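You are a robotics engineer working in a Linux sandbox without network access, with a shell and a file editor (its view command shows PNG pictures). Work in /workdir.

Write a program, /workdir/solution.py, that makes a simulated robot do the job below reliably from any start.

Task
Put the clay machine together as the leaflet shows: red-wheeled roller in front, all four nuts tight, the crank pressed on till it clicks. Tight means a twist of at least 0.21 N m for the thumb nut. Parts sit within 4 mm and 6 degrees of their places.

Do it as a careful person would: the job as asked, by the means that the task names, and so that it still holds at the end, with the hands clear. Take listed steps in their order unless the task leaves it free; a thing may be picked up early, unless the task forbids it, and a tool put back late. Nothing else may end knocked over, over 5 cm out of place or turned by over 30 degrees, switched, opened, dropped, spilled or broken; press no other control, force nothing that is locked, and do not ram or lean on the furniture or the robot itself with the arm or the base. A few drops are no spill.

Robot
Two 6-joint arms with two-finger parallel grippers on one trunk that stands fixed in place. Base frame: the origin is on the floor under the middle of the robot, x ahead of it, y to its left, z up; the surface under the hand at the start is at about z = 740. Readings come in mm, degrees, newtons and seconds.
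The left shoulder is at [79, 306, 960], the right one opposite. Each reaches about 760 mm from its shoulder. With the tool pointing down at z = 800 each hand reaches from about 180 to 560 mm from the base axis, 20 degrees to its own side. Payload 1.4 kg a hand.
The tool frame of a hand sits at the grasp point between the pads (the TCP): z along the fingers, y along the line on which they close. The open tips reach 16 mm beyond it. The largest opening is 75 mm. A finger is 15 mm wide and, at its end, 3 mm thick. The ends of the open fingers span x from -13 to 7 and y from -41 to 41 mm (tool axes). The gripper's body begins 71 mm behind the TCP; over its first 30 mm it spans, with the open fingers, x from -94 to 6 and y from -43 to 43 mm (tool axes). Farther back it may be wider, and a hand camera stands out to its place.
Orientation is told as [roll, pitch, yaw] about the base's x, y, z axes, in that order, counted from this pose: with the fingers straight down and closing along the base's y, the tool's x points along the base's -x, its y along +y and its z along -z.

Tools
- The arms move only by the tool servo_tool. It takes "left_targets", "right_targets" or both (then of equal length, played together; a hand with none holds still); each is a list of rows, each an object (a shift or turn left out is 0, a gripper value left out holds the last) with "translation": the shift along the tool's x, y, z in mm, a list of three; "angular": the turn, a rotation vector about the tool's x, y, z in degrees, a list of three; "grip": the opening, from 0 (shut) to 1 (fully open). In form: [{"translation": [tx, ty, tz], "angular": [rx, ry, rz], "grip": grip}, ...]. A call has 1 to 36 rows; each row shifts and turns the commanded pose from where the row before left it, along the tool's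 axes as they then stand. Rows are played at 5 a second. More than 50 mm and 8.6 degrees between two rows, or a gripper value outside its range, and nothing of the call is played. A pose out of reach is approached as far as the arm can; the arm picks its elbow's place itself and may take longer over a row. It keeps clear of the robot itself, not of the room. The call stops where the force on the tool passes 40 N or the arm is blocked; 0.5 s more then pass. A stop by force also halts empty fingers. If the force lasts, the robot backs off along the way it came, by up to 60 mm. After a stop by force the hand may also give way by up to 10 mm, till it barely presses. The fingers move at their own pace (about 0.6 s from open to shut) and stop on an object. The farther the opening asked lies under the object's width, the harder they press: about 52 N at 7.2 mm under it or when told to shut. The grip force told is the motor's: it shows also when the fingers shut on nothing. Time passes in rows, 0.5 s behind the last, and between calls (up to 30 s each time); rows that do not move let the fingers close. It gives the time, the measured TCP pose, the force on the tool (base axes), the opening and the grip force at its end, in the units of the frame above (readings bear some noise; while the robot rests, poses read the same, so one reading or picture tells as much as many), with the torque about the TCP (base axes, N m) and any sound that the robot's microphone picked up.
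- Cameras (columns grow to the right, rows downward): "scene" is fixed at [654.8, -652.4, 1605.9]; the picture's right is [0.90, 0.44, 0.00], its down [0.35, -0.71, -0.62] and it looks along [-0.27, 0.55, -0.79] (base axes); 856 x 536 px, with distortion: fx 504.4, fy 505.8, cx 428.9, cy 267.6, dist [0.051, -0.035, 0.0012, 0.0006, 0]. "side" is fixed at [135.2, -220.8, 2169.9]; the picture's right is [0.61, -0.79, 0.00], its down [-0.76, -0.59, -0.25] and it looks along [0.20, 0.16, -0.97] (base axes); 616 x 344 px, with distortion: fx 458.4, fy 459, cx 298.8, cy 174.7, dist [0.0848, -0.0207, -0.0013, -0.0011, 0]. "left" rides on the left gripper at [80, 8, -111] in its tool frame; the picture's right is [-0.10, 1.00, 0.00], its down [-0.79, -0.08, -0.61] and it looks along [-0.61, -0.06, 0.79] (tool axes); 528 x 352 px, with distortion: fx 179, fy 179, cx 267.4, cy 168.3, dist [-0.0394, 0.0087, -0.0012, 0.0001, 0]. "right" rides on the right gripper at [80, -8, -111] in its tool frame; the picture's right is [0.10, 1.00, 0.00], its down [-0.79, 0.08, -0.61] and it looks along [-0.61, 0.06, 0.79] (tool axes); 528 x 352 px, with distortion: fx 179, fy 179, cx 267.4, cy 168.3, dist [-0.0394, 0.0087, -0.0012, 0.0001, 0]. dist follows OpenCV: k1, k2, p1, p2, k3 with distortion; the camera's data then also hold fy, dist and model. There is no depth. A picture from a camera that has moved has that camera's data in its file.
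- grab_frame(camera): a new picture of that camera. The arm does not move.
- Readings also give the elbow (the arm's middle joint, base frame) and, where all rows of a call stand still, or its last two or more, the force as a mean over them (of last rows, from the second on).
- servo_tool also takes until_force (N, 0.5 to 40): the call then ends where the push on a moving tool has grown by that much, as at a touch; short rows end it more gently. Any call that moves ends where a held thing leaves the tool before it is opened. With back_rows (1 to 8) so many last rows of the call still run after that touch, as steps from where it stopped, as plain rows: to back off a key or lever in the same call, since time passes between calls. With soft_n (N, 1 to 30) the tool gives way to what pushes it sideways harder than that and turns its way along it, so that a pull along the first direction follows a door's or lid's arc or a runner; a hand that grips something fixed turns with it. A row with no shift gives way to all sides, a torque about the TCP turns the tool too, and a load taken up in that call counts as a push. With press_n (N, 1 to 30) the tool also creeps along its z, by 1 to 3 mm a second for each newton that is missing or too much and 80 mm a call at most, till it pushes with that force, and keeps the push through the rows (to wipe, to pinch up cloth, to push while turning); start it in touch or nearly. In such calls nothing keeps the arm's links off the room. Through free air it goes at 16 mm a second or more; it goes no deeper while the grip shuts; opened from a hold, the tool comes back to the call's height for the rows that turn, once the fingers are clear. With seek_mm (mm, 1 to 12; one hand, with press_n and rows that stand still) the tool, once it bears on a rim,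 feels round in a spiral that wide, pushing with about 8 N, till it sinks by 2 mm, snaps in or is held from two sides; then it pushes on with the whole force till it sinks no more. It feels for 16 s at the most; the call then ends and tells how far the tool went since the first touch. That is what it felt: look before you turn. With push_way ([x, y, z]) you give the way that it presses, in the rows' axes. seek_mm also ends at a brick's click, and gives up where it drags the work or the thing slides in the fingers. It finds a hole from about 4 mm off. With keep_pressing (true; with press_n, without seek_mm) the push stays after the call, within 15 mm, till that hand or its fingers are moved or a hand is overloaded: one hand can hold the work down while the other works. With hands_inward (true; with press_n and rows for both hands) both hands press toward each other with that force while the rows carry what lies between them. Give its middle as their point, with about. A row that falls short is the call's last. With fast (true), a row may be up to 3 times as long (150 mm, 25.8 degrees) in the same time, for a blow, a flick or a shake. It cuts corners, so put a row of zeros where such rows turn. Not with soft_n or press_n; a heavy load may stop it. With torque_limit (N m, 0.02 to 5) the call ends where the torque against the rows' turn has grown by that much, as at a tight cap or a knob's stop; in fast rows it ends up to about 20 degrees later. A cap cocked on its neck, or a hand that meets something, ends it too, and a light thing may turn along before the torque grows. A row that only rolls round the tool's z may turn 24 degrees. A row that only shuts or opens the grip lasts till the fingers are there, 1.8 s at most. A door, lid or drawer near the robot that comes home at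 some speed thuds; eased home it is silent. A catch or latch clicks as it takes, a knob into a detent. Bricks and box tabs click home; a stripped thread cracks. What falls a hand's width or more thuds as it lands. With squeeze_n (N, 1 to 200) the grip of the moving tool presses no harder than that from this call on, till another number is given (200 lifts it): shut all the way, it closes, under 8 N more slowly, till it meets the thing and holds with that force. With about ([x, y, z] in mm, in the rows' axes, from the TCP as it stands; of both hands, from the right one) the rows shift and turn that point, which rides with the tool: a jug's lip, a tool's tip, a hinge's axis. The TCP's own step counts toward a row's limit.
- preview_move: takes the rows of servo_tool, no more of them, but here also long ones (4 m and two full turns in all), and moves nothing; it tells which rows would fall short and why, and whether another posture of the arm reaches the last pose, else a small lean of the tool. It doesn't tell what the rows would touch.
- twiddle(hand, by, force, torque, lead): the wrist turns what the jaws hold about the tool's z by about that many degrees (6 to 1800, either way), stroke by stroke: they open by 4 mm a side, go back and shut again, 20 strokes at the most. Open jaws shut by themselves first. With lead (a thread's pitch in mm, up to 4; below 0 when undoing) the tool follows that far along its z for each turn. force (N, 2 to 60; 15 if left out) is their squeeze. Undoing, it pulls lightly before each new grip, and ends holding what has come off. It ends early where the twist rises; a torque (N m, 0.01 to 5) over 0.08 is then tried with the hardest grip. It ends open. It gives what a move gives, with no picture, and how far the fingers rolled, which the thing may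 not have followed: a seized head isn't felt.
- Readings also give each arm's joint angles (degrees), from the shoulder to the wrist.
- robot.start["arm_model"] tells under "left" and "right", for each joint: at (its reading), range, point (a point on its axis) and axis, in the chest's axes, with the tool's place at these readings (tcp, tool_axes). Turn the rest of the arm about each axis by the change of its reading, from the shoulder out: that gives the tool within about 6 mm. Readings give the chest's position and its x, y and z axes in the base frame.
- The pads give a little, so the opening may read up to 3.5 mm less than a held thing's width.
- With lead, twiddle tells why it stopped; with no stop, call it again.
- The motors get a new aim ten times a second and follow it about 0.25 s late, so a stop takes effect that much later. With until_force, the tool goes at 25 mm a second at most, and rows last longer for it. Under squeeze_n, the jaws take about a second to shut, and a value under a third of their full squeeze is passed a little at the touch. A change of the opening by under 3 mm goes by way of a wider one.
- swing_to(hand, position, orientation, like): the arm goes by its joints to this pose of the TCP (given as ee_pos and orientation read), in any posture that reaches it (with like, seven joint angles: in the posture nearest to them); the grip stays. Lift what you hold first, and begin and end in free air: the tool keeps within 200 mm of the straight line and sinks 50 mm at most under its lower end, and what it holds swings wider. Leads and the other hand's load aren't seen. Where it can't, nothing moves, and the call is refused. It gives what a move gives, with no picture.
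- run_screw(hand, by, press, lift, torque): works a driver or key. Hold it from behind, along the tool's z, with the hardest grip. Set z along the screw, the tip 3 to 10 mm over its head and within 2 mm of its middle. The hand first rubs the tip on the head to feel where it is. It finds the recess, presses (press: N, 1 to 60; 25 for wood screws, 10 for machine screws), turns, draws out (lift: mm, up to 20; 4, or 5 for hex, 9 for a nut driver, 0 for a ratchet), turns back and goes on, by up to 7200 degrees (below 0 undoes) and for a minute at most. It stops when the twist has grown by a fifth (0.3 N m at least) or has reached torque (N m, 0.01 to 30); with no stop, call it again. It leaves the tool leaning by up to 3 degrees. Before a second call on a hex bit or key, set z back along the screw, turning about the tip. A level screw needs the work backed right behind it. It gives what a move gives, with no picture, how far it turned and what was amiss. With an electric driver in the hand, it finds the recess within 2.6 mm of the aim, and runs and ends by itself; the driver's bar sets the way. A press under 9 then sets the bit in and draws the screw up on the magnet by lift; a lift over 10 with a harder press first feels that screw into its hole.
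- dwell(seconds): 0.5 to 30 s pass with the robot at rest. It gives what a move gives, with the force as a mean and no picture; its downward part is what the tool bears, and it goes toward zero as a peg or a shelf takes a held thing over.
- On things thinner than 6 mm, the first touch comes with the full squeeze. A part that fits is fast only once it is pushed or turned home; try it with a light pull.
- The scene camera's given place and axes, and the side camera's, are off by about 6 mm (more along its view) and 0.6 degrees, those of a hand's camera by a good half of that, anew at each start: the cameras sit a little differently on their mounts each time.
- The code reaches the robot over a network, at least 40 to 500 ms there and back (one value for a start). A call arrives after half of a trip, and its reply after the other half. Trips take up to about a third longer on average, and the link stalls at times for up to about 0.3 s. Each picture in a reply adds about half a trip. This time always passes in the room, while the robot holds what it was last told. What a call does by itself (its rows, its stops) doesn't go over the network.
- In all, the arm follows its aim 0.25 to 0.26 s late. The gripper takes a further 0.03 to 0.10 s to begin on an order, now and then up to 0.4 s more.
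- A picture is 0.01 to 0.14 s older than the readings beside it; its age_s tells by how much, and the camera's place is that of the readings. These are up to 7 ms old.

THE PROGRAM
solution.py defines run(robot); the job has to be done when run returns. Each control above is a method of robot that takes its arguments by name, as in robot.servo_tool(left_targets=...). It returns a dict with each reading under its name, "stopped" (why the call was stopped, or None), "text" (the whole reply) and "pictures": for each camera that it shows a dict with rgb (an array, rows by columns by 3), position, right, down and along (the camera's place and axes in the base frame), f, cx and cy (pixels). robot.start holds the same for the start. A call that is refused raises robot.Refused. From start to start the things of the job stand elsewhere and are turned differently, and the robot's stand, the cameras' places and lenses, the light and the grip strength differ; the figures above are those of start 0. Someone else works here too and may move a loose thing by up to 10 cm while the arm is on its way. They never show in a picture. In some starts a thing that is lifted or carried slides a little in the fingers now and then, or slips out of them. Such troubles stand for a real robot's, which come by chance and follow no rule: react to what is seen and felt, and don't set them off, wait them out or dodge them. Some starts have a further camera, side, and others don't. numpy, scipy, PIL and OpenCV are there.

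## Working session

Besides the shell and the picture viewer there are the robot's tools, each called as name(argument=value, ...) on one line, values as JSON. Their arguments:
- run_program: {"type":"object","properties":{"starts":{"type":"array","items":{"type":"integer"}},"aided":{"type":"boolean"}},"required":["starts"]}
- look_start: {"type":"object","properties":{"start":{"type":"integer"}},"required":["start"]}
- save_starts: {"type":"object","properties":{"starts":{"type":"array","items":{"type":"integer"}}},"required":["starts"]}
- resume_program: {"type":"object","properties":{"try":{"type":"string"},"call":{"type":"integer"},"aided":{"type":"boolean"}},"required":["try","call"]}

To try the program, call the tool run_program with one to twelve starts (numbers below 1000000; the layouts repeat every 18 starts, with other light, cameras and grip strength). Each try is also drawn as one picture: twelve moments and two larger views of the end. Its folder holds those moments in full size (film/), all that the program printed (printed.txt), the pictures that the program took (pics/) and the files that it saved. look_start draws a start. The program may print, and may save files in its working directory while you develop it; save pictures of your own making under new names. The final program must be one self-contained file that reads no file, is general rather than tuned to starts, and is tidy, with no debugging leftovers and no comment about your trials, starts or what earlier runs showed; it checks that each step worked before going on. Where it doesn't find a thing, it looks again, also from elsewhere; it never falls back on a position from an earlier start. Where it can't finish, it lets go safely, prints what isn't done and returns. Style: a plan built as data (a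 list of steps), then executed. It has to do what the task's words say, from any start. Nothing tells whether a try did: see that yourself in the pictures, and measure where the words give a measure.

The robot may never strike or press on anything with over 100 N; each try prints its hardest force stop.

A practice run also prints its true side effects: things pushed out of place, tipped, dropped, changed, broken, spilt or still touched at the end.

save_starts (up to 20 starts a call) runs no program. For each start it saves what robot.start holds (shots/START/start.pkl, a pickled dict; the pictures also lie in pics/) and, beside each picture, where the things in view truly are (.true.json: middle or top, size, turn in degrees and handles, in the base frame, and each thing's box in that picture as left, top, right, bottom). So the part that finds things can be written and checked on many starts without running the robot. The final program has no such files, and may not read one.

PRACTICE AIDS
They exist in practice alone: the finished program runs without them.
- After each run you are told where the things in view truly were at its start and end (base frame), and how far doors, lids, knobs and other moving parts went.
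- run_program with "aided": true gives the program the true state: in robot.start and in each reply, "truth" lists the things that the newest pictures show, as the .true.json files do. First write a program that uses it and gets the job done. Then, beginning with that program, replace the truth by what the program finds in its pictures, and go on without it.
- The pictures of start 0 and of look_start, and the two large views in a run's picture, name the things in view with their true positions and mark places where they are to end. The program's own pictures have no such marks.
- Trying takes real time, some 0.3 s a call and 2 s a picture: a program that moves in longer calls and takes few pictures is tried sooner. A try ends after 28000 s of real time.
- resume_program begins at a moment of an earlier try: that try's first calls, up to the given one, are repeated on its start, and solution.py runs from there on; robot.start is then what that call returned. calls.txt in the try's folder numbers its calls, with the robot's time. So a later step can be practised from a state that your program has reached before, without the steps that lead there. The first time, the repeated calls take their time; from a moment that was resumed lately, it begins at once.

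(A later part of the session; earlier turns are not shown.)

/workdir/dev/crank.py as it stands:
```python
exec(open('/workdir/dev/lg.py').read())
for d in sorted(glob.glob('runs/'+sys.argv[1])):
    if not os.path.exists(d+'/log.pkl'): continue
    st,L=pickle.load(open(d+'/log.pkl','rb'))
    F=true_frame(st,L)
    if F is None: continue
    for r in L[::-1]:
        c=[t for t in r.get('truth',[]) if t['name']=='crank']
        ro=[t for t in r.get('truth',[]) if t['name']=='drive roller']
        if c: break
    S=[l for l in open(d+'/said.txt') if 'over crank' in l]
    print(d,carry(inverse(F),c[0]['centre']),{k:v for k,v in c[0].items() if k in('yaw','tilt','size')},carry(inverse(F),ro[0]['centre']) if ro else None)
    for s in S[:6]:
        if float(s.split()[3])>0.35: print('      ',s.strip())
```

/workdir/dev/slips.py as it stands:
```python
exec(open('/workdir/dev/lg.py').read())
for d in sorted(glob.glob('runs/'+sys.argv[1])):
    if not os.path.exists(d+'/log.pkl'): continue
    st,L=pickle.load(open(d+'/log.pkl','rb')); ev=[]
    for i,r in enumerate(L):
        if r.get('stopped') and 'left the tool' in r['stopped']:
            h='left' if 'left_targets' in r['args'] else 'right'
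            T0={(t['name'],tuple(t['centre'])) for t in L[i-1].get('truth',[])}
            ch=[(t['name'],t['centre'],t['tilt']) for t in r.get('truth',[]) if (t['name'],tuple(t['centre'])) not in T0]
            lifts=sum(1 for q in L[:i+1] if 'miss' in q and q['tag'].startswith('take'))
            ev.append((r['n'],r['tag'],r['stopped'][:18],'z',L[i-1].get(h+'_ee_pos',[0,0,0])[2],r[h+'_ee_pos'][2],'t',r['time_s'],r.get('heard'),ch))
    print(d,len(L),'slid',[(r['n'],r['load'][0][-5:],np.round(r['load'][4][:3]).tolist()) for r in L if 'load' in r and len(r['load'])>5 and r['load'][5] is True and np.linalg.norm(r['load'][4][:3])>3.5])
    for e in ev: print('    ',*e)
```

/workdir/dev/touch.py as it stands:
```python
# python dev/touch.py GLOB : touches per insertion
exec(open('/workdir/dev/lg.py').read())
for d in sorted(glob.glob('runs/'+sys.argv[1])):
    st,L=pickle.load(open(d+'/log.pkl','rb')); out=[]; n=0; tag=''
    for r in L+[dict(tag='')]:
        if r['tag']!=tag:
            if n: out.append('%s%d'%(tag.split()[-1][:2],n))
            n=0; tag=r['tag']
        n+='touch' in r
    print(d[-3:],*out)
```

run_program(starts=[306,307,309,310,311,312,313,315,316,317,319,320], aided=true)

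```text
start 306: the program ran to its end; ended at 3226 s after 1001 calls; force stops 0; side effects: none; picture: runs/031_start306/film.png
truly, at the start (base frame, mm): crumb pan middle [394.0, -412.0, 750.0], turned -83.0 degrees; bearing block middle [362.0, 270.0, 754.0], turned -31.0 degrees; roller keeper middle [683.0, -199.0, 752.0], turned 172.0 degrees; tie bar middle [470.0, -375.0, 746.0], turned -92.0 degrees; bearing block middle [504.0, 146.0, 754.0], turned 70.0 degrees; roller keeper middle [670.0, 91.0, 752.0], turned 176.0 degrees; tie bar middle [513.0, -297.0, 746.0], turned 94.0 degrees; drive roller middle [380.0, -182.0, 760.0], turned 4.0 degrees; idle roller middle [440.0, -168.0, 760.0], turned 4.0 degrees; drive cover middle [555.0, 279.0, 791.0], turned 79.0 degrees; crank middle [609.0, -342.0, 750.0], turned -29.0 degrees; thumb nut middle [461.0, 215.0, 748.0], turned -126.0 degrees; thumb nut middle [330.0, 3.0, 748.0], turned -159.0 degrees; thumb nut middle [465.0, 85.0, 748.0], turned -23.0 degrees; thumb nut middle [610.0, 55.0, 748.0], turned -77.0 degrees; roller rest middle [411.0, -176.0, 747.0], turned -86.0 degrees
truly, at the end (base frame, mm): crumb pan middle [559.0, -112.0, 758.0], turned 90.0 degrees; bearing block middle [560.0, -185.0, 814.0], turned -90.0 degrees; roller keeper middle [560.0, -35.0, 828.0], turned 90.0 degrees; tie bar middle [598.0, -110.0, 846.0], turned 90.0 degrees; bearing block middle [559.0, -35.0, 814.0], turned 90.0 degrees; roller keeper middle [560.0, -185.0, 828.0], turned -90.0 degrees; tie bar middle [522.0, -111.0, 846.0], turned 90.0 degrees; drive roller middle [546.0, -113.0, 812.0], turned -180.0 degrees; idle roller middle [573.0, -104.0, 812.0], turned -180.0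 degrees; drive cover middle [560.0, -7.0, 799.0], turned -90.0 degrees; crank middle [546.0, -231.0, 787.0], turned 172.0 degrees; thumb nut middle [597.0, -185.0, 860.0], turned -31.0 degrees; thumb nut middle [523.0, -35.0, 860.0], turned 71.0 degrees; thumb nut middle [597.0, -35.0, 860.0], turned -93.0 degrees; thumb nut middle [523.0, -185.0, 860.0], turned -52.0 degrees; roller rest middle [409.0, -176.0, 747.0], turned -86.0 degrees
set the crumb pan in: the fingers closed to 0 mm on the crumb pan
set the drive cover on: the drive cover has slipped out of the fingers
set the drive cover on: the drive cover has slipped out of the fingers
start the rear right nut: the thumb nut has slipped out of the fingers
press the crank on: the crank does not click on
The clay machine is put together.

start 307: the program ran to its end; ended at 2535 s after 890 calls; force stops 0; side effects: none; picture: runs/031_start307/film.png
truly, at the start (base frame, mm): crumb pan middle [364.0, -328.0, 750.0], turned 112.0 degrees; bearing block middle [689.0, 193.0, 754.0], turned -169.0 degrees; roller keeper middle [490.0, 79.0, 752.0], turned 174.0 degrees; tie bar middle [496.0, -351.0, 746.0], turned 66.0 degrees; bearing block middle [534.0, 264.0, 754.0], turned 111.0 degrees; roller keeper middle [655.0, 60.0, 752.0], turned -89.0 degrees; tie bar middle [641.0, -265.0, 746.0], turned 24.0 degrees; drive roller middle [368.0, -111.0, 760.0], turned -14.0 degrees; idle roller middle [429.0, -115.0, 760.0], turned -14.0 degrees; drive cover middle [429.0, 224.0, 791.0], turned -138.0 degrees; crank middle [664.0, -400.0, 750.0], turned 12.0 degrees; thumb nut middle [345.0, 132.0, 748.0], turned -99.0 degrees; thumb nut middle [442.0, 61.0, 748.0], turned -84.0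 degrees; thumb nut middle [566.0, 190.0, 748.0], turned -116.0 degrees; thumb nut middle [555.0, 107.0, 748.0], turned -100.0 degrees; roller rest middle [399.0, -115.0, 747.0], turned -104.0 degrees
truly, at the end (base frame, mm): crumb pan middle [561.0, -111.0, 758.0], turned -90.0 degrees; bearing block middle [560.0, -186.0, 814.0], turned -90.0 degrees; roller keeper middle [560.0, -35.0, 828.0], turned 91.0 degrees; tie bar middle [523.0, -111.0, 846.0], turned 90.0 degrees; bearing block middle [560.0, -35.0, 814.0], turned 90.0 degrees; roller keeper middle [561.0, -186.0, 828.0], turned -90.0 degrees; tie bar middle [597.0, -111.0, 846.0], turned 90.0 degrees; drive roller middle [546.0, -114.0, 812.0], turned 180.0 degrees; idle roller middle [574.0, -105.0, 812.0], turned 180.0 degrees; drive cover middle [560.0, -8.0, 799.0], turned -90.0 degrees; crank middle [547.0, -232.0, 787.0], turned 0.0 degrees; thumb nut middle [597.0, -185.0, 860.0], turned 115.0 degrees; thumb nut middle [597.0, -35.0, 860.0], turned -127.0 degrees; thumb nut middle [523.0, -185.0, 860.0], turned -155.0 degrees; thumb nut middle [523.0, -35.0, 860.0], turned -159.0 degrees
set the left bearing block on: the bearing block is not where it was
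The clay machine is put together.

start 309: the program ran to its end; ended at 2337 s after 740 calls; force stops 0; side effects: none; picture: runs/031_start309/film.png
truly, at the start (base frame, mm): crumb pan middle [441.0, 188.0, 750.0], turned 147.0 degrees; bearing block middle [32.0, 551.0, 754.0], turned 68.0 degrees; roller keeper middle [239.0, 696.0, 752.0], turned -180.0 degrees; tie bar middle [553.0, 406.0, 746.0], turned 94.0 degrees; bearing block middle [378.0, 633.0, 754.0], turned -160.0 degrees; roller keeper middle [169.0, 644.0, 752.0], turned -151.0 degrees; tie bar middle [586.0, 206.0, 746.0], turned 140.0 degrees; drive roller middle [259.0, 313.0, 760.0], turned 47.0 degrees; idle roller middle [293.0, 363.0, 760.0], turned 47.0 degrees; drive cover middle [132.0, 475.0, 791.0], turned -28.0 degrees; crank middle [648.0, 288.0, 750.0], turned 30.0 degrees; thumb nut middle [120.0, 562.0, 748.0], turned -6.0 degrees; thumb nut middle [182.0, 436.0, 748.0], turned -48.0 degrees; thumb nut middle [120.0, 734.0, 748.0], turned 99.0 degrees; thumb nut middle [282.0, 592.0, 748.0], turned -17.0 degrees; roller rest middle [277.0, 338.0, 747.0], turned -43.0 degrees
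truly, at the end (base frame, mm): crumb pan middle [404.0, 460.0, 758.0], turned 135.0 degrees; bearing block middle [456.0, 406.0, 814.0], turned -45.0 degrees; roller keeper middle [349.0, 513.0, 828.0], turned 135.0 degrees; tie bar middle [377.0, 434.0, 846.0], turned -45.0 degrees; bearing block middle [349.0, 513.0, 814.0], turned 135.0 degrees; roller keeper middle [456.0, 407.0, 828.0], turned 136.0 degrees; tie bar middle [429.0, 487.0, 846.0], turned 135.0 degrees; drive roller middle [395.0, 448.0, 812.0], turned -135.0 degrees; idle roller middle [407.0, 474.0, 812.0], turned 45.0 degrees; drive cover middle [330.0, 533.0, 799.0], turned -45.0 degrees; crank middle [479.0, 364.0, 787.0], turned -137.0 degrees; thumb nut middle [324.0, 486.0, 860.0], turned -179.0 degrees; thumb nut middle [430.0, 380.0, 860.0], turned -27.0 degrees; thumb nut middle [482.0, 433.0, 860.0], turned 67.0 degrees; thumb nut middle [376.0, 539.0, 860.0], turned -53.0 degrees; roller rest middle [277.0, 337.0, 747.0], turned -43.0 degrees
set the left bearing block on: the bearing block is not where it was
set the rear tie bar on: the left arm was stopped (stopped in row 12 (left hand): the held thing left the tool; the commanded
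set the front tie bar on: the fingers closed to 0 mm on the tie bar
The clay machine is put together.

start 310: the program ran to its end; ended at 2334 s after 772 calls; force stops 0; side effects: none; picture: runs/031_start310/film.png
truly, at the start (base frame, mm): crumb pan middle [334.0, -268.0, 750.0], turned -40.0 degrees; bearing block middle [352.0, 204.0, 754.0], turned 80.0 degrees; roller keeper middle [605.0, 150.0, 752.0], turned 13.0 degrees; tie bar middle [476.0, -239.0, 746.0], turned 113.0 degrees; bearing block middle [545.0, 253.0, 754.0], turned -18.0 degrees; roller keeper middle [544.0, 389.0, 752.0], turned 13.0 degrees; tie bar middle [573.0, -89.0, 746.0], turned -177.0 degrees; drive roller middle [294.0, -21.0, 760.0], turned -9.0 degrees; idle roller middle [355.0, -20.0, 760.0], turned -9.0 degrees; drive cover middle [456.0, 388.0, 791.0], turned 101.0 degrees; crank middle [678.0, -199.0, 750.0], turned -15.0 degrees; thumb nut middle [271.0, 268.0, 748.0], turned -89.0 degrees; thumb nut middle [362.0, 266.0, 748.0], turned -95.0 degrees; thumb nut middle [422.0, 278.0, 748.0], turned -53.0 degrees; thumb nut middle [617.0, 274.0, 748.0], turned -86.0 degrees; roller rest middle [325.0, -22.0, 747.0], turned -99.0 degrees
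truly, at the end (base frame, mm): crumb pan middle [511.0, 38.0, 758.0], turned -90.0 degrees; bearing block middle [510.0, -36.0, 814.0], turned 90.0 degrees; roller keeper middle [510.0, -35.0, 828.0], turned 90.0 degrees; tie bar middle [546.0, 41.0, 846.0], turned 90.0 degrees; bearing block middle [510.0, 116.0, 814.0], turned 90.0 degrees; roller keeper middle [510.0, 116.0, 828.0], turned -90.0 degrees; tie bar middle [473.0, 39.0, 846.0], turned -90.0 degrees; drive roller middle [497.0, 37.0, 812.0], turned -180.0 degrees; idle roller middle [524.0, 48.0, 812.0], turned 0.0 degrees; drive cover middle [509.0, 143.0, 799.0], turned -90.0 degrees; crank middle [499.0, -81.0, 787.0], turned 0.0 degrees; thumb nut middle [473.0, -35.0, 860.0], turned 110.0 degrees; thumb nut middle [547.0, -35.0, 860.0], turned 121.0 degrees; thumb nut middle [473.0, 115.0, 860.0], turned -83.0 degrees; thumb nut middle [547.0, 115.0, 860.0], turned -114.0 degrees; stepping stone middle [550.0, -535.0, 747.0], turned -90.0 degrees
The clay machine is put together.

start 311: the program ran to its end; ended at 2437 s after 881 calls; force stops 0; side effects: none; picture: runs/031_start311/film.png
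truly, at the start (base frame, mm): crumb pan middle [386.0, -314.0, 750.0], turned -149.0 degrees; bearing block middle [521.0, 402.0, 754.0], turned 66.0 degrees; roller keeper middle [432.0, 139.0, 752.0], turned 118.0 degrees; tie bar middle [488.0, -282.0, 746.0], turned -87.0 degrees; bearing block middle [454.0, 257.0, 754.0], turned 80.0 degrees; roller keeper middle [494.0, 328.0, 752.0], turned -95.0 degrees; tie bar middle [545.0, -243.0, 746.0], turned 77.0 degrees; drive roller middle [371.0, -39.0, 760.0], turned 13.0 degrees; idle roller middle [427.0, -15.0, 760.0], turned 13.0 degrees; drive cover middle [737.0, 368.0, 791.0], turned 52.0 degrees; crank middle [637.0, -300.0, 750.0], turned 28.0 degrees; thumb nut middle [320.0, 243.0, 748.0], turned -82.0 degrees; thumb nut middle [334.0, 154.0, 748.0], turned 129.0 degrees; thumb nut middle [570.0, 219.0, 748.0], turned 109.0 degrees; thumb nut middle [584.0, 167.0, 748.0], turned -164.0 degrees; roller rest middle [400.0, -28.0, 747.0], turned -76.0 degrees
truly, at the end (base frame, mm): crumb pan middle [561.0, -11.0, 758.0], turned -90.0 degrees; bearing block middle [561.0, -85.0, 814.0], turned 90.0 degrees; roller keeper middle [560.0, 65.0, 828.0], turned 91.0 degrees; tie bar middle [523.0, -9.0, 846.0], turned 90.0 degrees; bearing block middle [561.0, 66.0, 814.0], turned 90.0 degrees; roller keeper middle [561.0, -85.0, 828.0], turned 90.0 degrees; tie bar middle [596.0, -10.0, 846.0], turned 90.0 degrees; drive roller middle [547.0, -14.0, 812.0], turned 180.0 degrees; idle roller middle [574.0, -3.0, 812.0], turned 0.0 degrees; drive cover middle [560.0, 92.0, 799.0], turned -90.0 degrees; crank middle [545.0, -132.0, 787.0], turned 180.0 degrees; thumb nut middle [523.0, -85.0, 860.0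], turned 150.0 degrees; thumb nut middle [597.0, -85.0, 860.0], turned -10.0 degrees; thumb nut middle [523.0, 65.0, 860.0], turned 87.0 degrees; thumb nut middle [597.0, 65.0, 860.0], turned -130.0 degrees
start the front right nut: the thumb nut is not where it was
The clay machine is put together.

start 312: the program ran to its end; ended at 2432 s after 788 calls; force stops 0; side effects: none; picture: runs/031_start312/film.png
truly, at the start (base frame, mm): crumb pan middle [335.0, -418.0, 750.0], turned -78.0 degrees; bearing block middle [599.0, 87.0, 754.0], turned -82.0 degrees; roller keeper middle [614.0, -8.0, 752.0], turned 7.0 degrees; tie bar middle [421.0, -308.0, 746.0], turned 99.0 degrees; bearing block middle [436.0, 272.0, 754.0], turned 6.0 degrees; roller keeper middle [656.0, -215.0, 752.0], turned -171.0 degrees; tie bar middle [510.0, -372.0, 746.0], turned -88.0 degrees; drive roller middle [289.0, -128.0, 760.0], turned -5.0 degrees; idle roller middle [349.0, -122.0, 760.0], turned -5.0 degrees; drive cover middle [499.0, 89.0, 791.0], turned -114.0 degrees; crank middle [673.0, -354.0, 750.0], turned -13.0 degrees; thumb nut middle [321.0, 129.0, 748.0], turned -111.0 degrees; thumb nut middle [270.0, 42.0, 748.0], turned -95.0 degrees; thumb nut middle [491.0, 214.0, 748.0], turned -110.0 degrees; thumb nut middle [535.0, 155.0, 748.0], turned -62.0 degrees; roller rest middle [320.0, -126.0, 747.0], turned -95.0 degrees
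truly, at the end (base frame, mm): crumb pan middle [511.0, -109.0, 758.0], turned 90.0 degrees; bearing block middle [510.0, -186.0, 814.0], turned 90.0 degrees; roller keeper middle [510.0, -35.0, 828.0], turned 91.0 degrees; tie bar middle [547.0, -111.0, 846.0], turned -90.0 degrees; bearing block middle [510.0, -35.0, 814.0], turned 91.0 degrees; roller keeper middle [510.0, -185.0, 828.0], turned 90.0 degrees; tie bar middle [474.0, -110.0, 846.0], turned 90.0 degrees; drive roller middle [496.0, -114.0, 812.0], turned 180.0 degrees; idle roller middle [523.0, -103.0, 812.0], turned 0.0 degrees; drive cover middle [510.0, -9.0, 799.0], turned -90.0 degrees; crank middle [497.0, -232.0, 787.0], turned 0.0 degrees; thumb nut middle [547.0, -185.0, 860.0], turned 85.0 degrees; thumb nut middle [547.0, -35.0, 860.0], turned 115.0 degrees; thumb nut middle [473.0, -185.0, 860.0], turned 175.0 degrees; thumb nut middle [473.0, -35.0, 860.0], turned -137.0 degrees; roller rest middle [319.0, -126.0, 747.0], turned -95.0 degrees
The clay machine is put together.

start 313: the program ran to its end; ended at 2444 s after 884 calls; force stops 0; side effects: none; picture: runs/031_start313/film.png
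truly, at the start (base frame, mm): crumb pan middle [332.0, -360.0, 750.0], turned 84.0 degrees; bearing block middle [301.0, 276.0, 754.0], turned -160.0 degrees; roller keeper middle [430.0, 202.0, 752.0], turned -139.0 degrees; tie bar middle [597.0, -170.0, 746.0], turned -143.0 degrees; bearing block middle [495.0, 395.0, 754.0], turned 71.0 degrees; roller keeper middle [635.0, 53.0, 752.0], turned 176.0 degrees; tie bar middle [397.0, -240.0, 746.0], turned -93.0 degrees; drive roller middle [317.0, -8.0, 760.0], turned -4.0 degrees; idle roller middle [377.0, -1.0, 760.0], turned -4.0 degrees; drive cover middle [640.0, 306.0, 791.0], turned 24.0 degrees; crank middle [531.0, -299.0, 750.0], turned -23.0 degrees; thumb nut middle [430.0, 280.0, 748.0], turned -97.0 degrees; thumb nut middle [296.0, 155.0, 748.0], turned -9.0 degrees; thumb nut middle [480.0, 320.0, 748.0], turned -68.0 degrees; thumb nut middle [546.0, 270.0, 748.0], turned -67.0 degrees; roller rest middle [348.0, -6.0, 747.0], turned -94.0 degrees
truly, at the end (base frame, mm): crumb pan middle [511.0, -9.0, 758.0], turned -90.0 degrees; bearing block middle [510.0, -86.0, 814.0], turned 90.0 degrees; roller keeper middle [509.0, 64.0, 828.0], turned -90.0 degrees; tie bar middle [547.0, -11.0, 846.0], turned -90.0 degrees; bearing block middle [510.0, 65.0, 814.0], turned 90.0 degrees; roller keeper middle [511.0, -85.0, 828.0], turned 90.0 degrees; tie bar middle [473.0, -9.0, 846.0], turned -90.0 degrees; drive roller middle [496.0, -14.0, 812.0], turned -180.0 degrees; idle roller middle [524.0, -5.0, 812.0], turned 0.0 degrees; drive cover middle [509.0, 94.0, 799.0], turned -90.0 degrees; crank middle [497.0, -132.0, 787.0], turned 32.0 degrees; thumb nut middle [547.0, -85.0, 860.0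], turned 151.0 degrees; thumb nut middle [473.0, 65.0, 860.0], turned -97.0 degrees; thumb nut middle [473.0, -85.0, 860.0], turned -158.0 degrees; thumb nut middle [547.0, 65.0, 860.0], turned -132.0 degrees; stepping stone middle [550.0, -585.0, 747.0], turned -90.0 degrees
set the crumb pan in: the crumb pan has slipped out of the fingers
The clay machine is put together.

start 315: the program ran to its end; ended at 2592 s after 893 calls; force stops 0; side effects: none; picture: runs/031_start315/film.png
truly, at the start (base frame, mm): crumb pan middle [364.0, -396.0, 750.0], turned 93.0 degrees; bearing block middle [445.0, 43.0, 754.0], turned -96.0 degrees; roller keeper middle [675.0, -115.0, 752.0], turned 140.0 degrees; tie bar middle [560.0, -300.0, 746.0], turned 176.0 degrees; bearing block middle [539.0, 269.0, 754.0], turned 99.0 degrees; roller keeper middle [610.0, -2.0, 752.0], turned -97.0 degrees; tie bar middle [495.0, -474.0, 746.0], turned 98.0 degrees; drive roller middle [349.0, -175.0, 760.0], turned -10.0 degrees; idle roller middle [410.0, -175.0, 760.0], turned -10.0 degrees; drive cover middle [652.0, 137.0, 791.0], turned 12.0 degrees; crank middle [634.0, -466.0, 750.0], turned 26.0 degrees; thumb nut middle [402.0, 169.0, 748.0], turned -62.0 degrees; thumb nut middle [476.0, -64.0, 748.0], turned -100.0 degrees; thumb nut middle [474.0, 204.0, 748.0], turned -55.0 degrees; thumb nut middle [590.0, 68.0, 748.0], turned -116.0 degrees; roller rest middle [380.0, -176.0, 747.0], turned -100.0 degrees
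truly, at the end (base frame, mm): crumb pan middle [561.0, -161.0, 758.0], turned -90.0 degrees; bearing block middle [560.0, -84.0, 814.0], turned -90.0 degrees; roller keeper middle [560.0, -235.0, 828.0], turned 90.0 degrees; tie bar middle [523.0, -161.0, 846.0], turned -90.0 degrees; bearing block middle [560.0, -236.0, 814.0], turned 90.0 degrees; roller keeper middle [560.0, -85.0, 828.0], turned -90.0 degrees; tie bar middle [596.0, -160.0, 846.0], turned -90.0 degrees; drive roller middle [547.0, -163.0, 812.0], turned -180.0 degrees; idle roller middle [573.0, -155.0, 812.0], turned 0.0 degrees; drive cover middle [559.0, -56.0, 799.0], turned -90.0 degrees; crank middle [546.0, -281.0, 787.0], turned 180.0 degrees; thumb nut middle [523.0, -85.0, 860.0], turned 178.0 degrees; thumb nut middle [597.0, -85.0, 860.0], turned -125.0 degrees; thumb nut middle [523.0, -235.0, 860.0], turned -148.0 degrees; thumb nut middle [597.0, -235.0, 860.0], turned 173.0 degrees; roller rest middle [380.0, -176.0, 747.0], turned -100.0 degrees
The clay machine is put together.

start 316: the program ran to its end; ended at 2264 s after 797 calls; force stops 0; side effects: none; picture: runs/031_start316/film.png
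truly, at the start (base frame, mm): crumb pan middle [321.0, -152.0, 750.0], turned 173.0 degrees; bearing block middle [639.0, 338.0, 754.0], turned -20.0 degrees; roller keeper middle [624.0, 135.0, 752.0], turned 133.0 degrees; tie bar middle [476.0, -197.0, 746.0], turned -115.0 degrees; bearing block middle [368.0, 263.0, 754.0], turned -179.0 degrees; roller keeper middle [518.0, 349.0, 752.0], turned 112.0 degrees; tie bar middle [659.0, -51.0, 746.0], turned 88.0 degrees; drive roller middle [306.0, 22.0, 760.0], turned 8.0 degrees; idle roller middle [364.0, 41.0, 760.0], turned 8.0 degrees; drive cover middle [525.0, 279.0, 791.0], turned -96.0 degrees; crank middle [633.0, -195.0, 750.0], turned -11.0 degrees; thumb nut middle [308.0, 432.0, 748.0], turned -15.0 degrees; thumb nut middle [294.0, 207.0, 748.0], turned 31.0 degrees; thumb nut middle [557.0, 421.0, 748.0], turned -167.0 degrees; thumb nut middle [563.0, 206.0, 748.0], turned -103.0 degrees; stepping stone middle [550.0, -535.0, 747.0], turned -90.0 degrees
truly, at the end (base frame, mm): crumb pan middle [510.0, 42.0, 758.0], turned 90.0 degrees; bearing block middle [510.0, -36.0, 814.0], turned -90.0 degrees; roller keeper middle [510.0, -36.0, 828.0], turned 90.0 degrees; tie bar middle [547.0, 40.0, 846.0], turned -90.0 degrees; bearing block middle [510.0, 115.0, 814.0], turned 90.0 degrees; roller keeper middle [510.0, 115.0, 828.0], turned 90.0 degrees; tie bar middle [474.0, 40.0, 846.0], turned 90.0 degrees; drive roller middle [496.0, 37.0, 812.0], turned -180.0 degrees; idle roller middle [524.0, 47.0, 812.0], turned 0.0 degrees; drive cover middle [511.0, 141.0, 799.0], turned -90.0 degrees; crank middle [496.0, -81.0, 787.0], turned 180.0 degrees; thumb nut middle [473.0, -35.0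, 860.0], turned 156.0 degrees; thumb nut middle [547.0, -35.0, 860.0], turned -102.0 degrees; thumb nut middle [473.0, 115.0, 860.0], turned 167.0 degrees; thumb nut middle [547.0, 115.0, 860.0], turned -45.0 degrees; stepping stone middle [550.0, -535.0, 747.0], turned -90.0 degrees
The clay machine is put together.

start 317: the program ran to its end; ended at 2288 s after 853 calls; force stops 0; side effects: none; picture: runs/031_start317/film.png
truly, at the start (base frame, mm): crumb pan middle [315.0, -83.0, 750.0], turned -116.0 degrees; bearing block middle [433.0, 353.0, 754.0], turned -95.0 degrees; roller keeper middle [623.0, 226.0, 752.0], turned -20.0 degrees; tie bar middle [483.0, -285.0, 746.0], turned -61.0 degrees; bearing block middle [550.0, 437.0, 754.0], turned 73.0 degrees; roller keeper middle [312.0, 495.0, 752.0], turned 168.0 degrees; tie bar middle [585.0, 8.0, 746.0], turned 84.0 degrees; drive roller middle [306.0, 117.0, 760.0], turned 9.0 degrees; idle roller middle [363.0, 137.0, 760.0], turned 9.0 degrees; drive cover middle [417.0, 492.0, 791.0], turned 13.0 degrees; crank middle [464.0, -20.0, 750.0], turned -6.0 degrees; thumb nut middle [318.0, 391.0, 748.0], turned 38.0 degrees; thumb nut middle [322.0, 307.0, 748.0], turned -77.0 degrees; thumb nut middle [638.0, 414.0, 748.0], turned -110.0 degrees; thumb nut middle [526.0, 373.0, 748.0], turned -76.0 degrees; roller rest middle [335.0, 126.0, 747.0], turned -81.0 degrees
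truly, at the end (base frame, mm): crumb pan middle [510.0, 140.0, 758.0], turned -90.0 degrees; bearing block middle [509.0, 215.0, 814.0], turned -90.0 degrees; roller keeper middle [511.0, 65.0, 828.0], turned -90.0 degrees; tie bar middle [497.0, -281.0, 749.0], turned -71.0 degrees; bearing block middle [510.0, 65.0, 814.0], turned 90.0 degrees; roller keeper middle [510.0, 215.0, 828.0], turned 90.0 degrees; tie bar middle [547.0, 139.0, 846.0], turned -90.0 degrees; drive roller middle [496.0, 137.0, 812.0], turned 0.0 degrees; idle roller middle [523.0, 148.0, 812.0], turned 0.0 degrees; drive cover middle [511.0, 243.0, 799.0], turned -90.0 degrees; crank middle [464.0, -20.0, 750.0], turned -6.0 degrees; thumb nut middle [318.0, 391.0, 748.0], turned 38.0 degrees; thumb nut middle [322.0, 307.0, 748.0], turned -77.0 degrees; thumb nut middle [638.0, 414.0, 748.0], turned -110.0 degrees; thumb nut middle [526.0, 373.0, 748.0], turned -76.0 degrees; stepping stone middle [550.0, -435.0, 747.0], turned -90.0 degrees
set the rear tie bar on: the right arm was stopped (stopped in row 9 (right hand): the held thing left the tool; the commande
set the rear tie bar on: the fingers closed to 11 mm on the tie bar
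set the rear tie bar on: the fingers closed to 11 mm on the tie bar
set the rear tie bar on: the fingers closed to 12 mm on the tie bar
set the front tie bar on: no hand can bring the tie bar to its place
set the front tie bar on: the fingers closed to 11 mm on the tie bar
set the front tie bar on: no hand can bring the tie bar to its place
set the front tie bar on: no hand can bring the tie bar to its place
set the front tie bar on: the fingers closed to 11 mm on the tie bar
set the front tie bar on: no hand can bring the tie bar to its place
set the front tie bar on: no hand can bring the tie bar to its place
set the front tie bar on: no hand can bring the tie bar to its place
set the front tie bar on: no hand can bring the tie bar to its place
set the front tie bar on: no hand can bring the tie bar to its place
Stopped: too many setbacks. Not done: set the front tie bar on; start the rear left nut; tighten the rear left nut; start the front left nut; tighten the front left nut; start the rear right nut; tighten the rear right nut; start the front right nut; tighten the front right nut; press the crank on; let the crank hang straight down; look the machine over

start 319: the program ran to its end; ended at 2280 s after 814 calls; force stops 0; side effects: none; picture: runs/031_start319/film.png
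truly, at the start (base frame, mm): crumb pan middle [362.0, -458.0, 750.0], turned -33.0 degrees; bearing block middle [646.0, 185.0, 754.0], turned -28.0 degrees; roller keeper middle [616.0, -45.0, 752.0], turned 4.0 degrees; tie bar middle [540.0, -405.0, 746.0], turned 176.0 degrees; bearing block middle [388.0, 208.0, 754.0], turned -13.0 degrees; roller keeper middle [546.0, 143.0, 752.0], turned -58.0 degrees; tie bar middle [457.0, -213.0, 746.0], turned -19.0 degrees; drive roller middle [310.0, -69.0, 760.0], turned 13.0 degrees; idle roller middle [366.0, -45.0, 760.0], turned 13.0 degrees; drive cover middle [638.0, 290.0, 791.0], turned 22.0 degrees; crank middle [557.0, -328.0, 750.0], turned -33.0 degrees; thumb nut middle [288.0, 229.0, 748.0], turned 100.0 degrees; thumb nut middle [389.0, 92.0, 748.0], turned -89.0 degrees; thumb nut middle [492.0, 320.0, 748.0], turned -121.0 degrees; thumb nut middle [638.0, 102.0, 748.0], turned -70.0 degrees; roller rest middle [339.0, -58.0, 747.0], turned -77.0 degrees
truly, at the end (base frame, mm): crumb pan middle [509.0, -61.0, 758.0], turned 90.0 degrees; bearing block middle [510.0, -136.0, 814.0], turned -90.0 degrees; roller keeper middle [510.0, -135.0, 828.0], turned -90.0 degrees; tie bar middle [473.0, -59.0, 846.0], turned -90.0 degrees; bearing block middle [509.0, 16.0, 814.0], turned -90.0 degrees; roller keeper middle [510.0, 15.0, 828.0], turned -90.0 degrees; tie bar middle [546.0, -60.0, 846.0], turned 90.0 degrees; drive roller middle [496.0, -63.0, 812.0], turned -180.0 degrees; idle roller middle [523.0, -54.0, 812.0], turned 0.0 degrees; drive cover middle [510.0, 44.0, 799.0], turned -90.0 degrees; crank middle [496.0, -181.0, 787.0], turned 177.0 degrees; thumb nut middle [547.0, -135.0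, 860.0], turned -34.0 degrees; thumb nut middle [547.0, 15.0, 860.0], turned -127.0 degrees; thumb nut middle [473.0, 15.0, 860.0], turned -165.0 degrees; thumb nut middle [473.0, -135.0, 860.0], turned -151.0 degrees
set the right bearing block on: the bearing block is not where it was
The clay machine is put together.

start 320: the program ran to its end; ended at 3467 s after 1217 calls; force stops 0; side effects: none; picture: runs/031_start320/film.png
truly, at the start (base frame, mm): crumb pan middle [325.0, -433.0, 750.0], turned -129.0 degrees; bearing block middle [382.0, 133.0, 754.0], turned -141.0 degrees; roller keeper middle [599.0, -67.0, 752.0], turned -174.0 degrees; tie bar middle [373.0, -259.0, 746.0], turned -17.0 degrees; bearing block middle [700.0, 224.0, 754.0], turned 154.0 degrees; roller keeper middle [557.0, 298.0, 752.0], turned -52.0 degrees; tie bar middle [505.0, -435.0, 746.0], turned -21.0 degrees; drive roller middle [304.0, -47.0, 760.0], turned -6.0 degrees; idle roller middle [364.0, -43.0, 760.0], turned -6.0 degrees; drive cover middle [397.0, 267.0, 791.0], turned 146.0 degrees; crank middle [541.0, -326.0, 750.0], turned 19.0 degrees; thumb nut middle [411.0, 365.0, 748.0], turned -89.0 degrees; thumb nut middle [286.0, 168.0, 748.0], turned 164.0 degrees; thumb nut middle [543.0, 197.0, 748.0], turned -97.0 degrees; thumb nut middle [598.0, 44.0, 748.0], turned -68.0 degrees; roller rest middle [335.0, -46.0, 747.0], turned -96.0 degrees
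truly, at the end (base frame, mm): crumb pan middle [509.0, -60.0, 758.0], turned -90.0 degrees; bearing block middle [509.0, 16.0, 814.0], turned -90.0 degrees; roller keeper middle [511.0, -135.0, 828.0], turned 90.0 degrees; tie bar middle [474.0, -60.0, 846.0], turned 90.0 degrees; bearing block middle [510.0, -135.0, 814.0], turned 89.0 degrees; roller keeper middle [509.0, 15.0, 828.0], turned -90.0 degrees; tie bar middle [547.0, -60.0, 846.0], turned 90.0 degrees; drive roller middle [496.0, -63.0, 812.0], turned 0.0 degrees; idle roller middle [523.0, -54.0, 812.0], turned 0.0 degrees; drive cover middle [509.0, 42.0, 799.0], turned -90.0 degrees; crank middle [483.0, -284.0, 750.0], turned -10.0 degrees; thumb nut middle [473.0, 15.0, 860.0], turned -119.0 degrees; thumb nut middle [547.0, -135.0, 860.0], turned 8.0 degrees; thumb nut middle [547.0, 15.0, 860.0], turned -148.0 degrees; thumb nut middle [473.0, -135.0, 860.0], turned -93.0 degrees
set the left bearing block on: the bearing block is not where it was
start the front right nut: no hand can bring the thumb nut to its place
start the front right nut: the left arm cannot reach there
press the crank on: the right arm was stopped (stopped in row 10 (right hand): the held thing left the tool; the command
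press the crank on: no crank is to be seen
press the crank on: no crank is to be seen
press the crank on: no crank is to be seen
press the crank on: no crank is to be seen
press the crank on: no crank is to be seen
press the crank on: no crank is to be seen
press the crank on: no crank is to be seen
press the crank on: no crank is to be seen
press the crank on: no crank is to be seen
Stopped: too many setbacks. Not done: press the crank on; let the crank hang straight down; look the machine over
```

```bash
cd /workdir; python dev/slips.py '031_*'; python dev/touch.py '031_*'; grep -h "hang" runs/031_*/said.txt; python dev/crank.py '031_*' | grep ^runs
```

```text
runs/031_start306 1001 slid [(231, 'cover', [-1.0, 0.0, -4.0]), (972, 'crank', [-2.0, 1.0, -7.0])]
     178 take drive cover stopped in row 10  z 844.4 882.6 t 582.9 None [('drive cover', [571.0, 295.0, 791.0], 0)]
     209 take drive cover stopped in row 12  z 844.0 890.1 t 674.3 None [('drive cover', [520.0, 236.0, 791.0], 0)]
     665 take thumb nut stopped in row 12  z 761.3 795.2 t 2124.4 None [('thumb nut', [484.0, 203.0, 748.0], 0)]
runs/031_start307 890 slid [(232, 'eeper', [-0.0, -0.0, -6.0])]
runs/031_start309 740 slid [(129, 'oller', [0.0, -1.0, -6.0]), (300, 'e bar', [0.0, -7.0, -20.0])]
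     250 set tie bar stopped in row 12  z 797.5 961.6 t 694.2 thud [('tie bar', [518.0, 403.0, 746.0], 180)]
runs/031_start310 772 slid []
runs/031_start311 881 slid []
runs/031_start312 788 slid [(206, 'cover', [-0.0, 3.0, -1.0])]
runs/031_start313 884 slid [(93, 'block', [1.0, -0.0, -7.0]), (750, 'b nut', [3.0, -0.0, -4.0])]
     46 take crumb pan stopped in row 13  z 762.0 809.7 t 145.8 None [('crumb pan', [333.0, -360.0, 750.0], 0)]
runs/031_start315 893 slid []
runs/031_start316 797 slid [(294, 'e bar', [-0.0, 9.0, -1.0])]
runs/031_start317 853 slid [(202, 'eeper', [2.0, 0.0, 4.0])]
     268 lay stopped in row 9 ( z 802.4 947.3 t 734.1 None [('tie bar', [487.0, -285.0, 749.0], 90)]
runs/031_start319 814 slid []
runs/031_start320 1217 slid [(50, 'b pan', [0.0, 1.0, 3.0]), (102, 'block', [4.0, -0.0, -1.0]), (121, 'block', [-0.0, 0.0, -7.0])]
     829 set crank stopped in row 10  z 802.2 945.7 t 2591.0 None [('crank', [483.0, -282.0, 751.0], 90)]
306 pa2 bl2 bl2 ro2 ro2 co2 ke12 ke1 ba2 ba1 nu1 nu2 nu1 nu5 cr1 cr2
307 pa2 bl2 bl1 ro2 ro2 co1 ke1 ke1 ba2 ba1 nu1 nu1 nu1 nu1 cr1
309 pa2 bl1 bl1 ro2 ro2 co1 ke2 ke2 ba1 ba1 nu1 nu1 nu1 nu2 cr8
310 pa2 bl1 bl1 ro2 ro2 co1 ke1 ke1 ba1 ba2 nu3 nu1 nu2 nu7 cr3
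311 pa2 bl3 bl1 ro2 ro2 co1 ke3 ke2 ba3 ba2 nu1 nu1 nu1 nu1 cr1
312 pa2 bl1 bl2 ro2 ro2 co2 ke1 ke1 ba1 ba1 nu1 nu7 nu2 nu3 cr2
313 pa2 bl1 bl1 ro2 ro2 co2 ke6 ke1 ba2 ba1 nu1 nu8 nu7 nu4 cr1
315 pa2 bl3 bl1 ro2 ro2 co1 ke3 ke2 ba2 ba1 nu2 nu1 nu10 nu3 cr1
316 pa2 bl1 bl7 ro2 ro2 co1 ke1 ke2 ba1 ba12 nu1 nu3 nu1 nu2 cr2
317 pa2 bl1 bl1 ro2 ro2 co1 ke4 ke1 ba1
319 pa2 bl2 bl1 ro2 ro2 co1 ke1 ke1 ba1 ba1 nu1 nu1 nu2 nu1 cr9
320 pa2 bl2 bl2 ro2 ro2 co1 ke1 ke2 ba1 ba1 nu1 nu2 nu4 nu19 nu3
[977] let the crank hang straight down right 1.5366282637179116 90 30.0
[980]    hang 0.39 154 [-0.58  1.24 -0.17 -0.02  0.59 -0.14]
[857] let the crank hang straight down right 1.5366282637179056 90 30.0
[860]    hang 0.44 153 [-0.    3.78 -0.45  0.08 -3.22  0.09]
[865]    hang 0.44 151 [ 0.05  2.64 -0.63  0.26 -3.21  0.11]
[721] let the crank hang straight down left 1.5510975503711013 -90 7.5
[724]    hang 0.71 43 [ 0.23  2.96 -0.8   0.1  10.62  0.  ]
[729]    hang 0.73 39 [ 0.24  2.97 -0.53  0.1  10.77  0.05]
[751] let the crank hang straight down right 1.5366282637179116 90 30.0
[754]    hang 0.49 155 [-0.09  0.29  0.15 -0.08 -3.13 -0.17]
[759]    hang 0.51 154 [-0.19 -0.73  0.48 -0.11 -1.11 -0.24]
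[868] let the crank hang straight down right 1.5366282637179056 90 30.0
[871]    hang 0.50 151 [ 0.05  3.54  0.03 -0.07  1.52  0.18]
[763] let the crank hang straight down right 1.5366282637179116 90 30.0
[766]    hang 0.55 157 [ 0.02  2.95 -0.08 -0.11 -3.24  0.1 ]
[771]    hang 0.53 151 [ 0.18  2.83 -0.7   0.11 -2.62  0.15]
[860] let the crank hang straight down right 1.5366282637179087 90 30.0
[863]    hang 0.48 153 [-0.03  3.63 -0.18 -0.01 -0.25  0.04]
[860] let the crank hang straight down right 1.5366282637179056 90 30.0
[863]    hang 0.46 149 [-0.27  2.98 -0.47  0.05  6.19  0.02]
[868]    hang 0.50 153 [ 0.22  3.18 -0.38  0.03  2.71  0.13]
[772] let the crank hang straight down right 1.5366282637179087 90 30.0
[775]    hang 0.51 155 [ 0.42  3.72 -0.51  0.14  3.24  0.27]
[780]    hang 0.54 154 [ 0.2   3.71 -0.   -0.06  6.88  0.08]
[798] let the crank hang straight down right 1.5366282637179087 90 30.0
[801]    hang 0.51 153 [-0.28  2.85  0.04 -0.01 -0.04 -0.08]
runs/031_start306 [ -14.31 -120.91   47.  ] {'size': [70.0, 21.0, 58.0], 'yaw': 172.0, 'tilt': 90} [-13.52  -2.91  72.  ]
runs/031_start307 [ -13.  -121.5   47. ] {'size': [70.0, 21.0, 58.0], 'yaw': 0.0, 'tilt': 90} [-14.   -3.5  72. ]
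runs/031_start309 [ -13.44 -121.62   47.  ] {'size': [70.0, 21.0, 58.0], 'yaw': -137.0, 'tilt': 90} [-13.44  -2.83  72.  ]
runs/031_start310 [ -11. -121.   47.] {'size': [70.0, 21.0, 58.0], 'yaw': 0.0, 'tilt': 90} [-13.  -3.  72.]
runs/031_start311 [ -16.  -122.5   47. ] {'size': [70.0, 21.0, 58.0], 'yaw': 180.0, 'tilt': 90} [-14.   -4.5  72. ]
runs/031_start312 [ -13.  -121.5   47. ] {'size': [70.0, 21.0, 58.0], 'yaw': 0.0, 'tilt': 90} [-14.   -3.5  72. ]
runs/031_start313 [ -13.  -121.5   47. ] {'size': [70.0, 21.0, 58.0], 'yaw': 32.0, 'tilt': 90} [-14.   -3.5  72. ]
runs/031_start315 [ -14. -121.   47.] {'size': [70.0, 21.0, 58.0], 'yaw': 180.0, 'tilt': 90} [-13.  -3.  72.]
runs/031_start316 [ -14.  -120.5   47. ] {'size': [70.0, 21.0, 58.0], 'yaw': 180.0, 'tilt': 90} [-14.   -2.5  72. ]
runs/031_start317 [ -46.57 -159.69   10.  ] {'size': [70.0, 21.0, 58.0], 'yaw': -6.0, 'tilt': 90} [-13.52  -2.91  72.  ]
runs/031_start319 [ -14.3  -120.91   47.  ] {'size': [70.0, 21.0, 58.0], 'yaw': 177.0, 'tilt': 90} [-13.52  -2.91  72.  ]
runs/031_start320 [ -27.99 -224.32   10.  ] {'size': [70.0, 21.0, 58.0], 'yaw': -10.0, 'tilt': 90} [-13.52  -3.41  72.  ]
```

```bash
cd /workdir; cat runs/031_start317/said.txt | sed -n '/checkpoint 9/,$p' | head -40; cat runs/031_start320/said.txt | sed -n '/checkpoint 17/,$p' | head -40; sed -n '/checkpoint 19/,$p' runs/031_start306/said.txt | head -40
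```

```text
[255] checkpoint 9 call 255
[255] set the rear tie bar on right cost 3.7 az -90 pitch 22.5 [0.  0.  1.5] [ 458.23 -125.78  740.     -0.     -0.   -150.01]
[268] SETBACK set the rear tie bar on the right arm was stopped (stopped in row 9 (right hand): the held thing left the tool; the commanded pose is now the measured one)
[278] set the rear tie bar on right cost 3.8 az 90 pitch 22.5 [0.  0.  1.5] [ 458.23 -125.78  740.      0.      0.     30.  ]
[288] SETBACK set the rear tie bar on the fingers closed to 11 mm on the tie bar
[292] set the rear tie bar on right cost 3.9 az -90 pitch 7.5 [0.  0.  1.5] [ 458.23 -125.78  740.     -0.     -0.   -150.01]
[302] SETBACK set the rear tie bar on the fingers closed to 11 mm on the tie bar
[306] set the rear tie bar on right cost 3.9 az 90 pitch 7.5 [0.  0.  1.5] [ 488.23 -125.78  740.     -0.     -0.   -120.01]
[317] SETBACK set the rear tie bar on the fingers closed to 12 mm on the tie bar
[357] set the rear tie bar on right cost 4.5 az -90 pitch 37.5 [0.  0.  1.5] [488.23 -95.78 740.     0.     0.    90.01]
[374] set the rear tie bar on left cost 0.4 az -90 pitch 30.0 [0.  0.  1.5] None
[397] checkpoint 10 call 397
[416] SETBACK set the front tie bar on no hand can bring the tie bar to its place
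[416] set the front tie bar on right cost 2.3 az 90 pitch 37.5 [  0.  -25.    1.5] None
[426] SETBACK set the front tie bar on the fingers closed to 11 mm on the tie bar
[530] SETBACK set the front tie bar on no hand can bring the tie bar to its place
[554] SETBACK set the front tie bar on no hand can bring the tie bar to its place
[554] set the front tie bar on right cost 2.4 az -90 pitch 37.5 [ 0.  25.   1.5] None
[564] SETBACK set the front tie bar on the fingers closed to 11 mm on the tie bar
[626] SETBACK set the front tie bar on no hand can bring the tie bar to its place
[688] SETBACK set the front tie bar on no hand can bring the tie bar to its place
[728] SETBACK set the front tie bar on no hand can bring the tie bar to its place
[787] SETBACK set the front tie bar on no hand can bring the tie bar to its place
[849] SETBACK set the front tie bar on no hand can bring the tie bar to its place
[849] checkpoint end call 849
[649] checkpoint 17 call 649
[667] SETBACK start the front right nut no hand can bring the thumb nut to its place
[667] start the front right nut left cost 4.2 az 0 pitch 45.0 [0. 0. 3.] None
[710] SETBACK start the front right nut the left arm cannot reach there
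[718] start the front right nut left cost 4.4 az 0 pitch 45.0 [0. 0. 3.] None
[741] checkpoint 18 call 741
[819]    tight 0.0 0.29000000000000004
[819] checkpoint 19 call 819
[819] press the crank on right cost 2.0 az 0 pitch 22.5 [ 25. -23.  -6.] None
[829] SETBACK press the crank on the right arm was stopped (stopped in row 10 (right hand): the held thing left the tool; the commanded pose is now the measured one)
[877] SETBACK press the crank on no crank is to be seen
[919] SETBACK press the crank on no crank is to be seen
[961] SETBACK press the crank on no crank is to be seen
[1003] SETBACK press the crank on no crank is to be seen
[1045] SETBACK press the crank on no crank is to be seen
[1087] SETBACK press the crank on no crank is to be seen
[1129] SETBACK press the crank on no crank is to be seen
[1171] SETBACK press the crank on no crank is to be seen
[1213] SETBACK press the crank on no crank is to be seen
[1213] checkpoint end call 1213
[927] checkpoint 19 call 927
[927] press the crank on right cost 2.0 az 0 pitch 22.5 [ 25. -23.  -6.] None
[941]    press 1 [-4.44  2.05 -7.34  0.15  0.45  0.21] 4.5  None
[942]    press 5 [-4.49  4.37 -6.94  0.5   0.55  0.47] 4.5  None
[943]    press 9 [-4.36  6.16 -6.67  0.74  0.46  0.64] 4.5  None
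[944]    press 13 [-4.85  7.53 -6.23  0.9   0.47  0.86] 4.5  None
[945]    press 17 [-5.24  9.52 -6.55  1.14  0.57  1.03] 4.4  None
[946]    press 21 [-5.06 11.22 -5.69  1.46  0.49  1.27] 4.4  None
[947]    press 25 [-5.49 13.08 -6.1   1.7   0.59  1.54] 4.4  None
[948]    press 29 [-5.52  6.71 -7.18  1.15  0.86  1.32] 4.2  stopped in row 5 (right hand): the arm was blocked (hand on something outside); the commanded pose is now the measured one
[950]    press -6 [ -6.44 -37.76 -14.04  -5.34   1.19  -4.35] 4.2  None
[951] SETBACK press the crank on the crank does not click on
[959] press the crank on right cost 2.7 az 0 pitch 22.5 [ 25. -23.  -6.] None
[977] checkpoint 20 call 977
[977] let the crank hang straight down right 1.5366282637179116 90 30.0
[980]    hang 0.39 154 [-0.58  1.24 -0.17 -0.02  0.59 -0.14]
[980] checkpoint 21 call 980
[986]    over tie bar 0.59 177 [-1.23 -0.15  0.49 -0.18  3.08  0.17]
[986]    over tie bar 0.74 152 [ 0.99 -0.38  2.05 -0.71  3.12  0.3 ]
[986]    over thumb nut 0.67 47 [ 0.36  0.85  0.38 -0.21 -0.28  0.  ]
[986]    over roller keeper 0.72 69 [ 0.82  0.23  0.31  0.05 -0.07 -0.23]
[986]    over roller keeper 0.55 50 [ 0.08 -0.66  0.26 -0.48 -0.14  0.31]
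[986]    over thumb nut 0.69 53 [ 0.49  0.11 -0.32 -0.34 -0.46  0.  ]
[986]    over thumb nut 0.70 62 [ 0.44  0.62 -0.08  0.26 -0.18  0.  ]
[986]    over crank 0.00 0 [-0.  0. -0.  0.  0.  0.]
[986]    over bearing block 0.00 0 [-0.  0.  0.  0.  0.  0.]
[986]    over drive roller 0.85 23 [-0.08  0.02 -0.86 -0.16  0.    0.16]
[986]    over idle roller 0.43 56 [-0.02  0.06 -0.95 -0.67 -0.    0.52]
[986]    over bearing block 0.72 56 [ 0.12 -0.28  0.11  0.55 -0.21 -0.77]
[986]    over crumb pan 0.79 28 [ 0.28 -0.06  2.07  0.18  0.36 -0.2 ]
[986]    over drive cover 0.74 47 [-0.18 -0.19 -0.33 -0.76  0.28 -0.99]
[986]    over thumb nut 0.66 44 [ 0.28  0.08 -0.25 -0.21 -0.48  0.  ]
[989]    over tie bar 0.63 174 [-1.7   0.25  0.57  0.09  3.07 -0.37]
[989]    over tie bar 0.74 174 [-0.91 -0.02 -0.46 -0.04  3.08  0.12]
[989]    over thumb nut 0.66 79 [-0.31 -0.52  1.41  1.08 -1.34  0.  ]
[989]    over roller keeper 0.49 50 [ 0.21 -0.25  1.19  0.99  0.02  0.1 ]
[989]    over roller keeper 0.59 73 [ 0.23  0.08  0.78 -0.27 -0.66  0.28]
[989]    over thumb nut 0.70 73 [ 0.43  0.23  0.71  0.19 -1.01  0.  ]
[989]    over thumb nut 0.67 65 [ 0.37 -0.15  0.35  0.05 -0.46 -0.  ]
[989]    over crank 0.00 0 [-0.  0. -0. -0. -0.  0.]
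```

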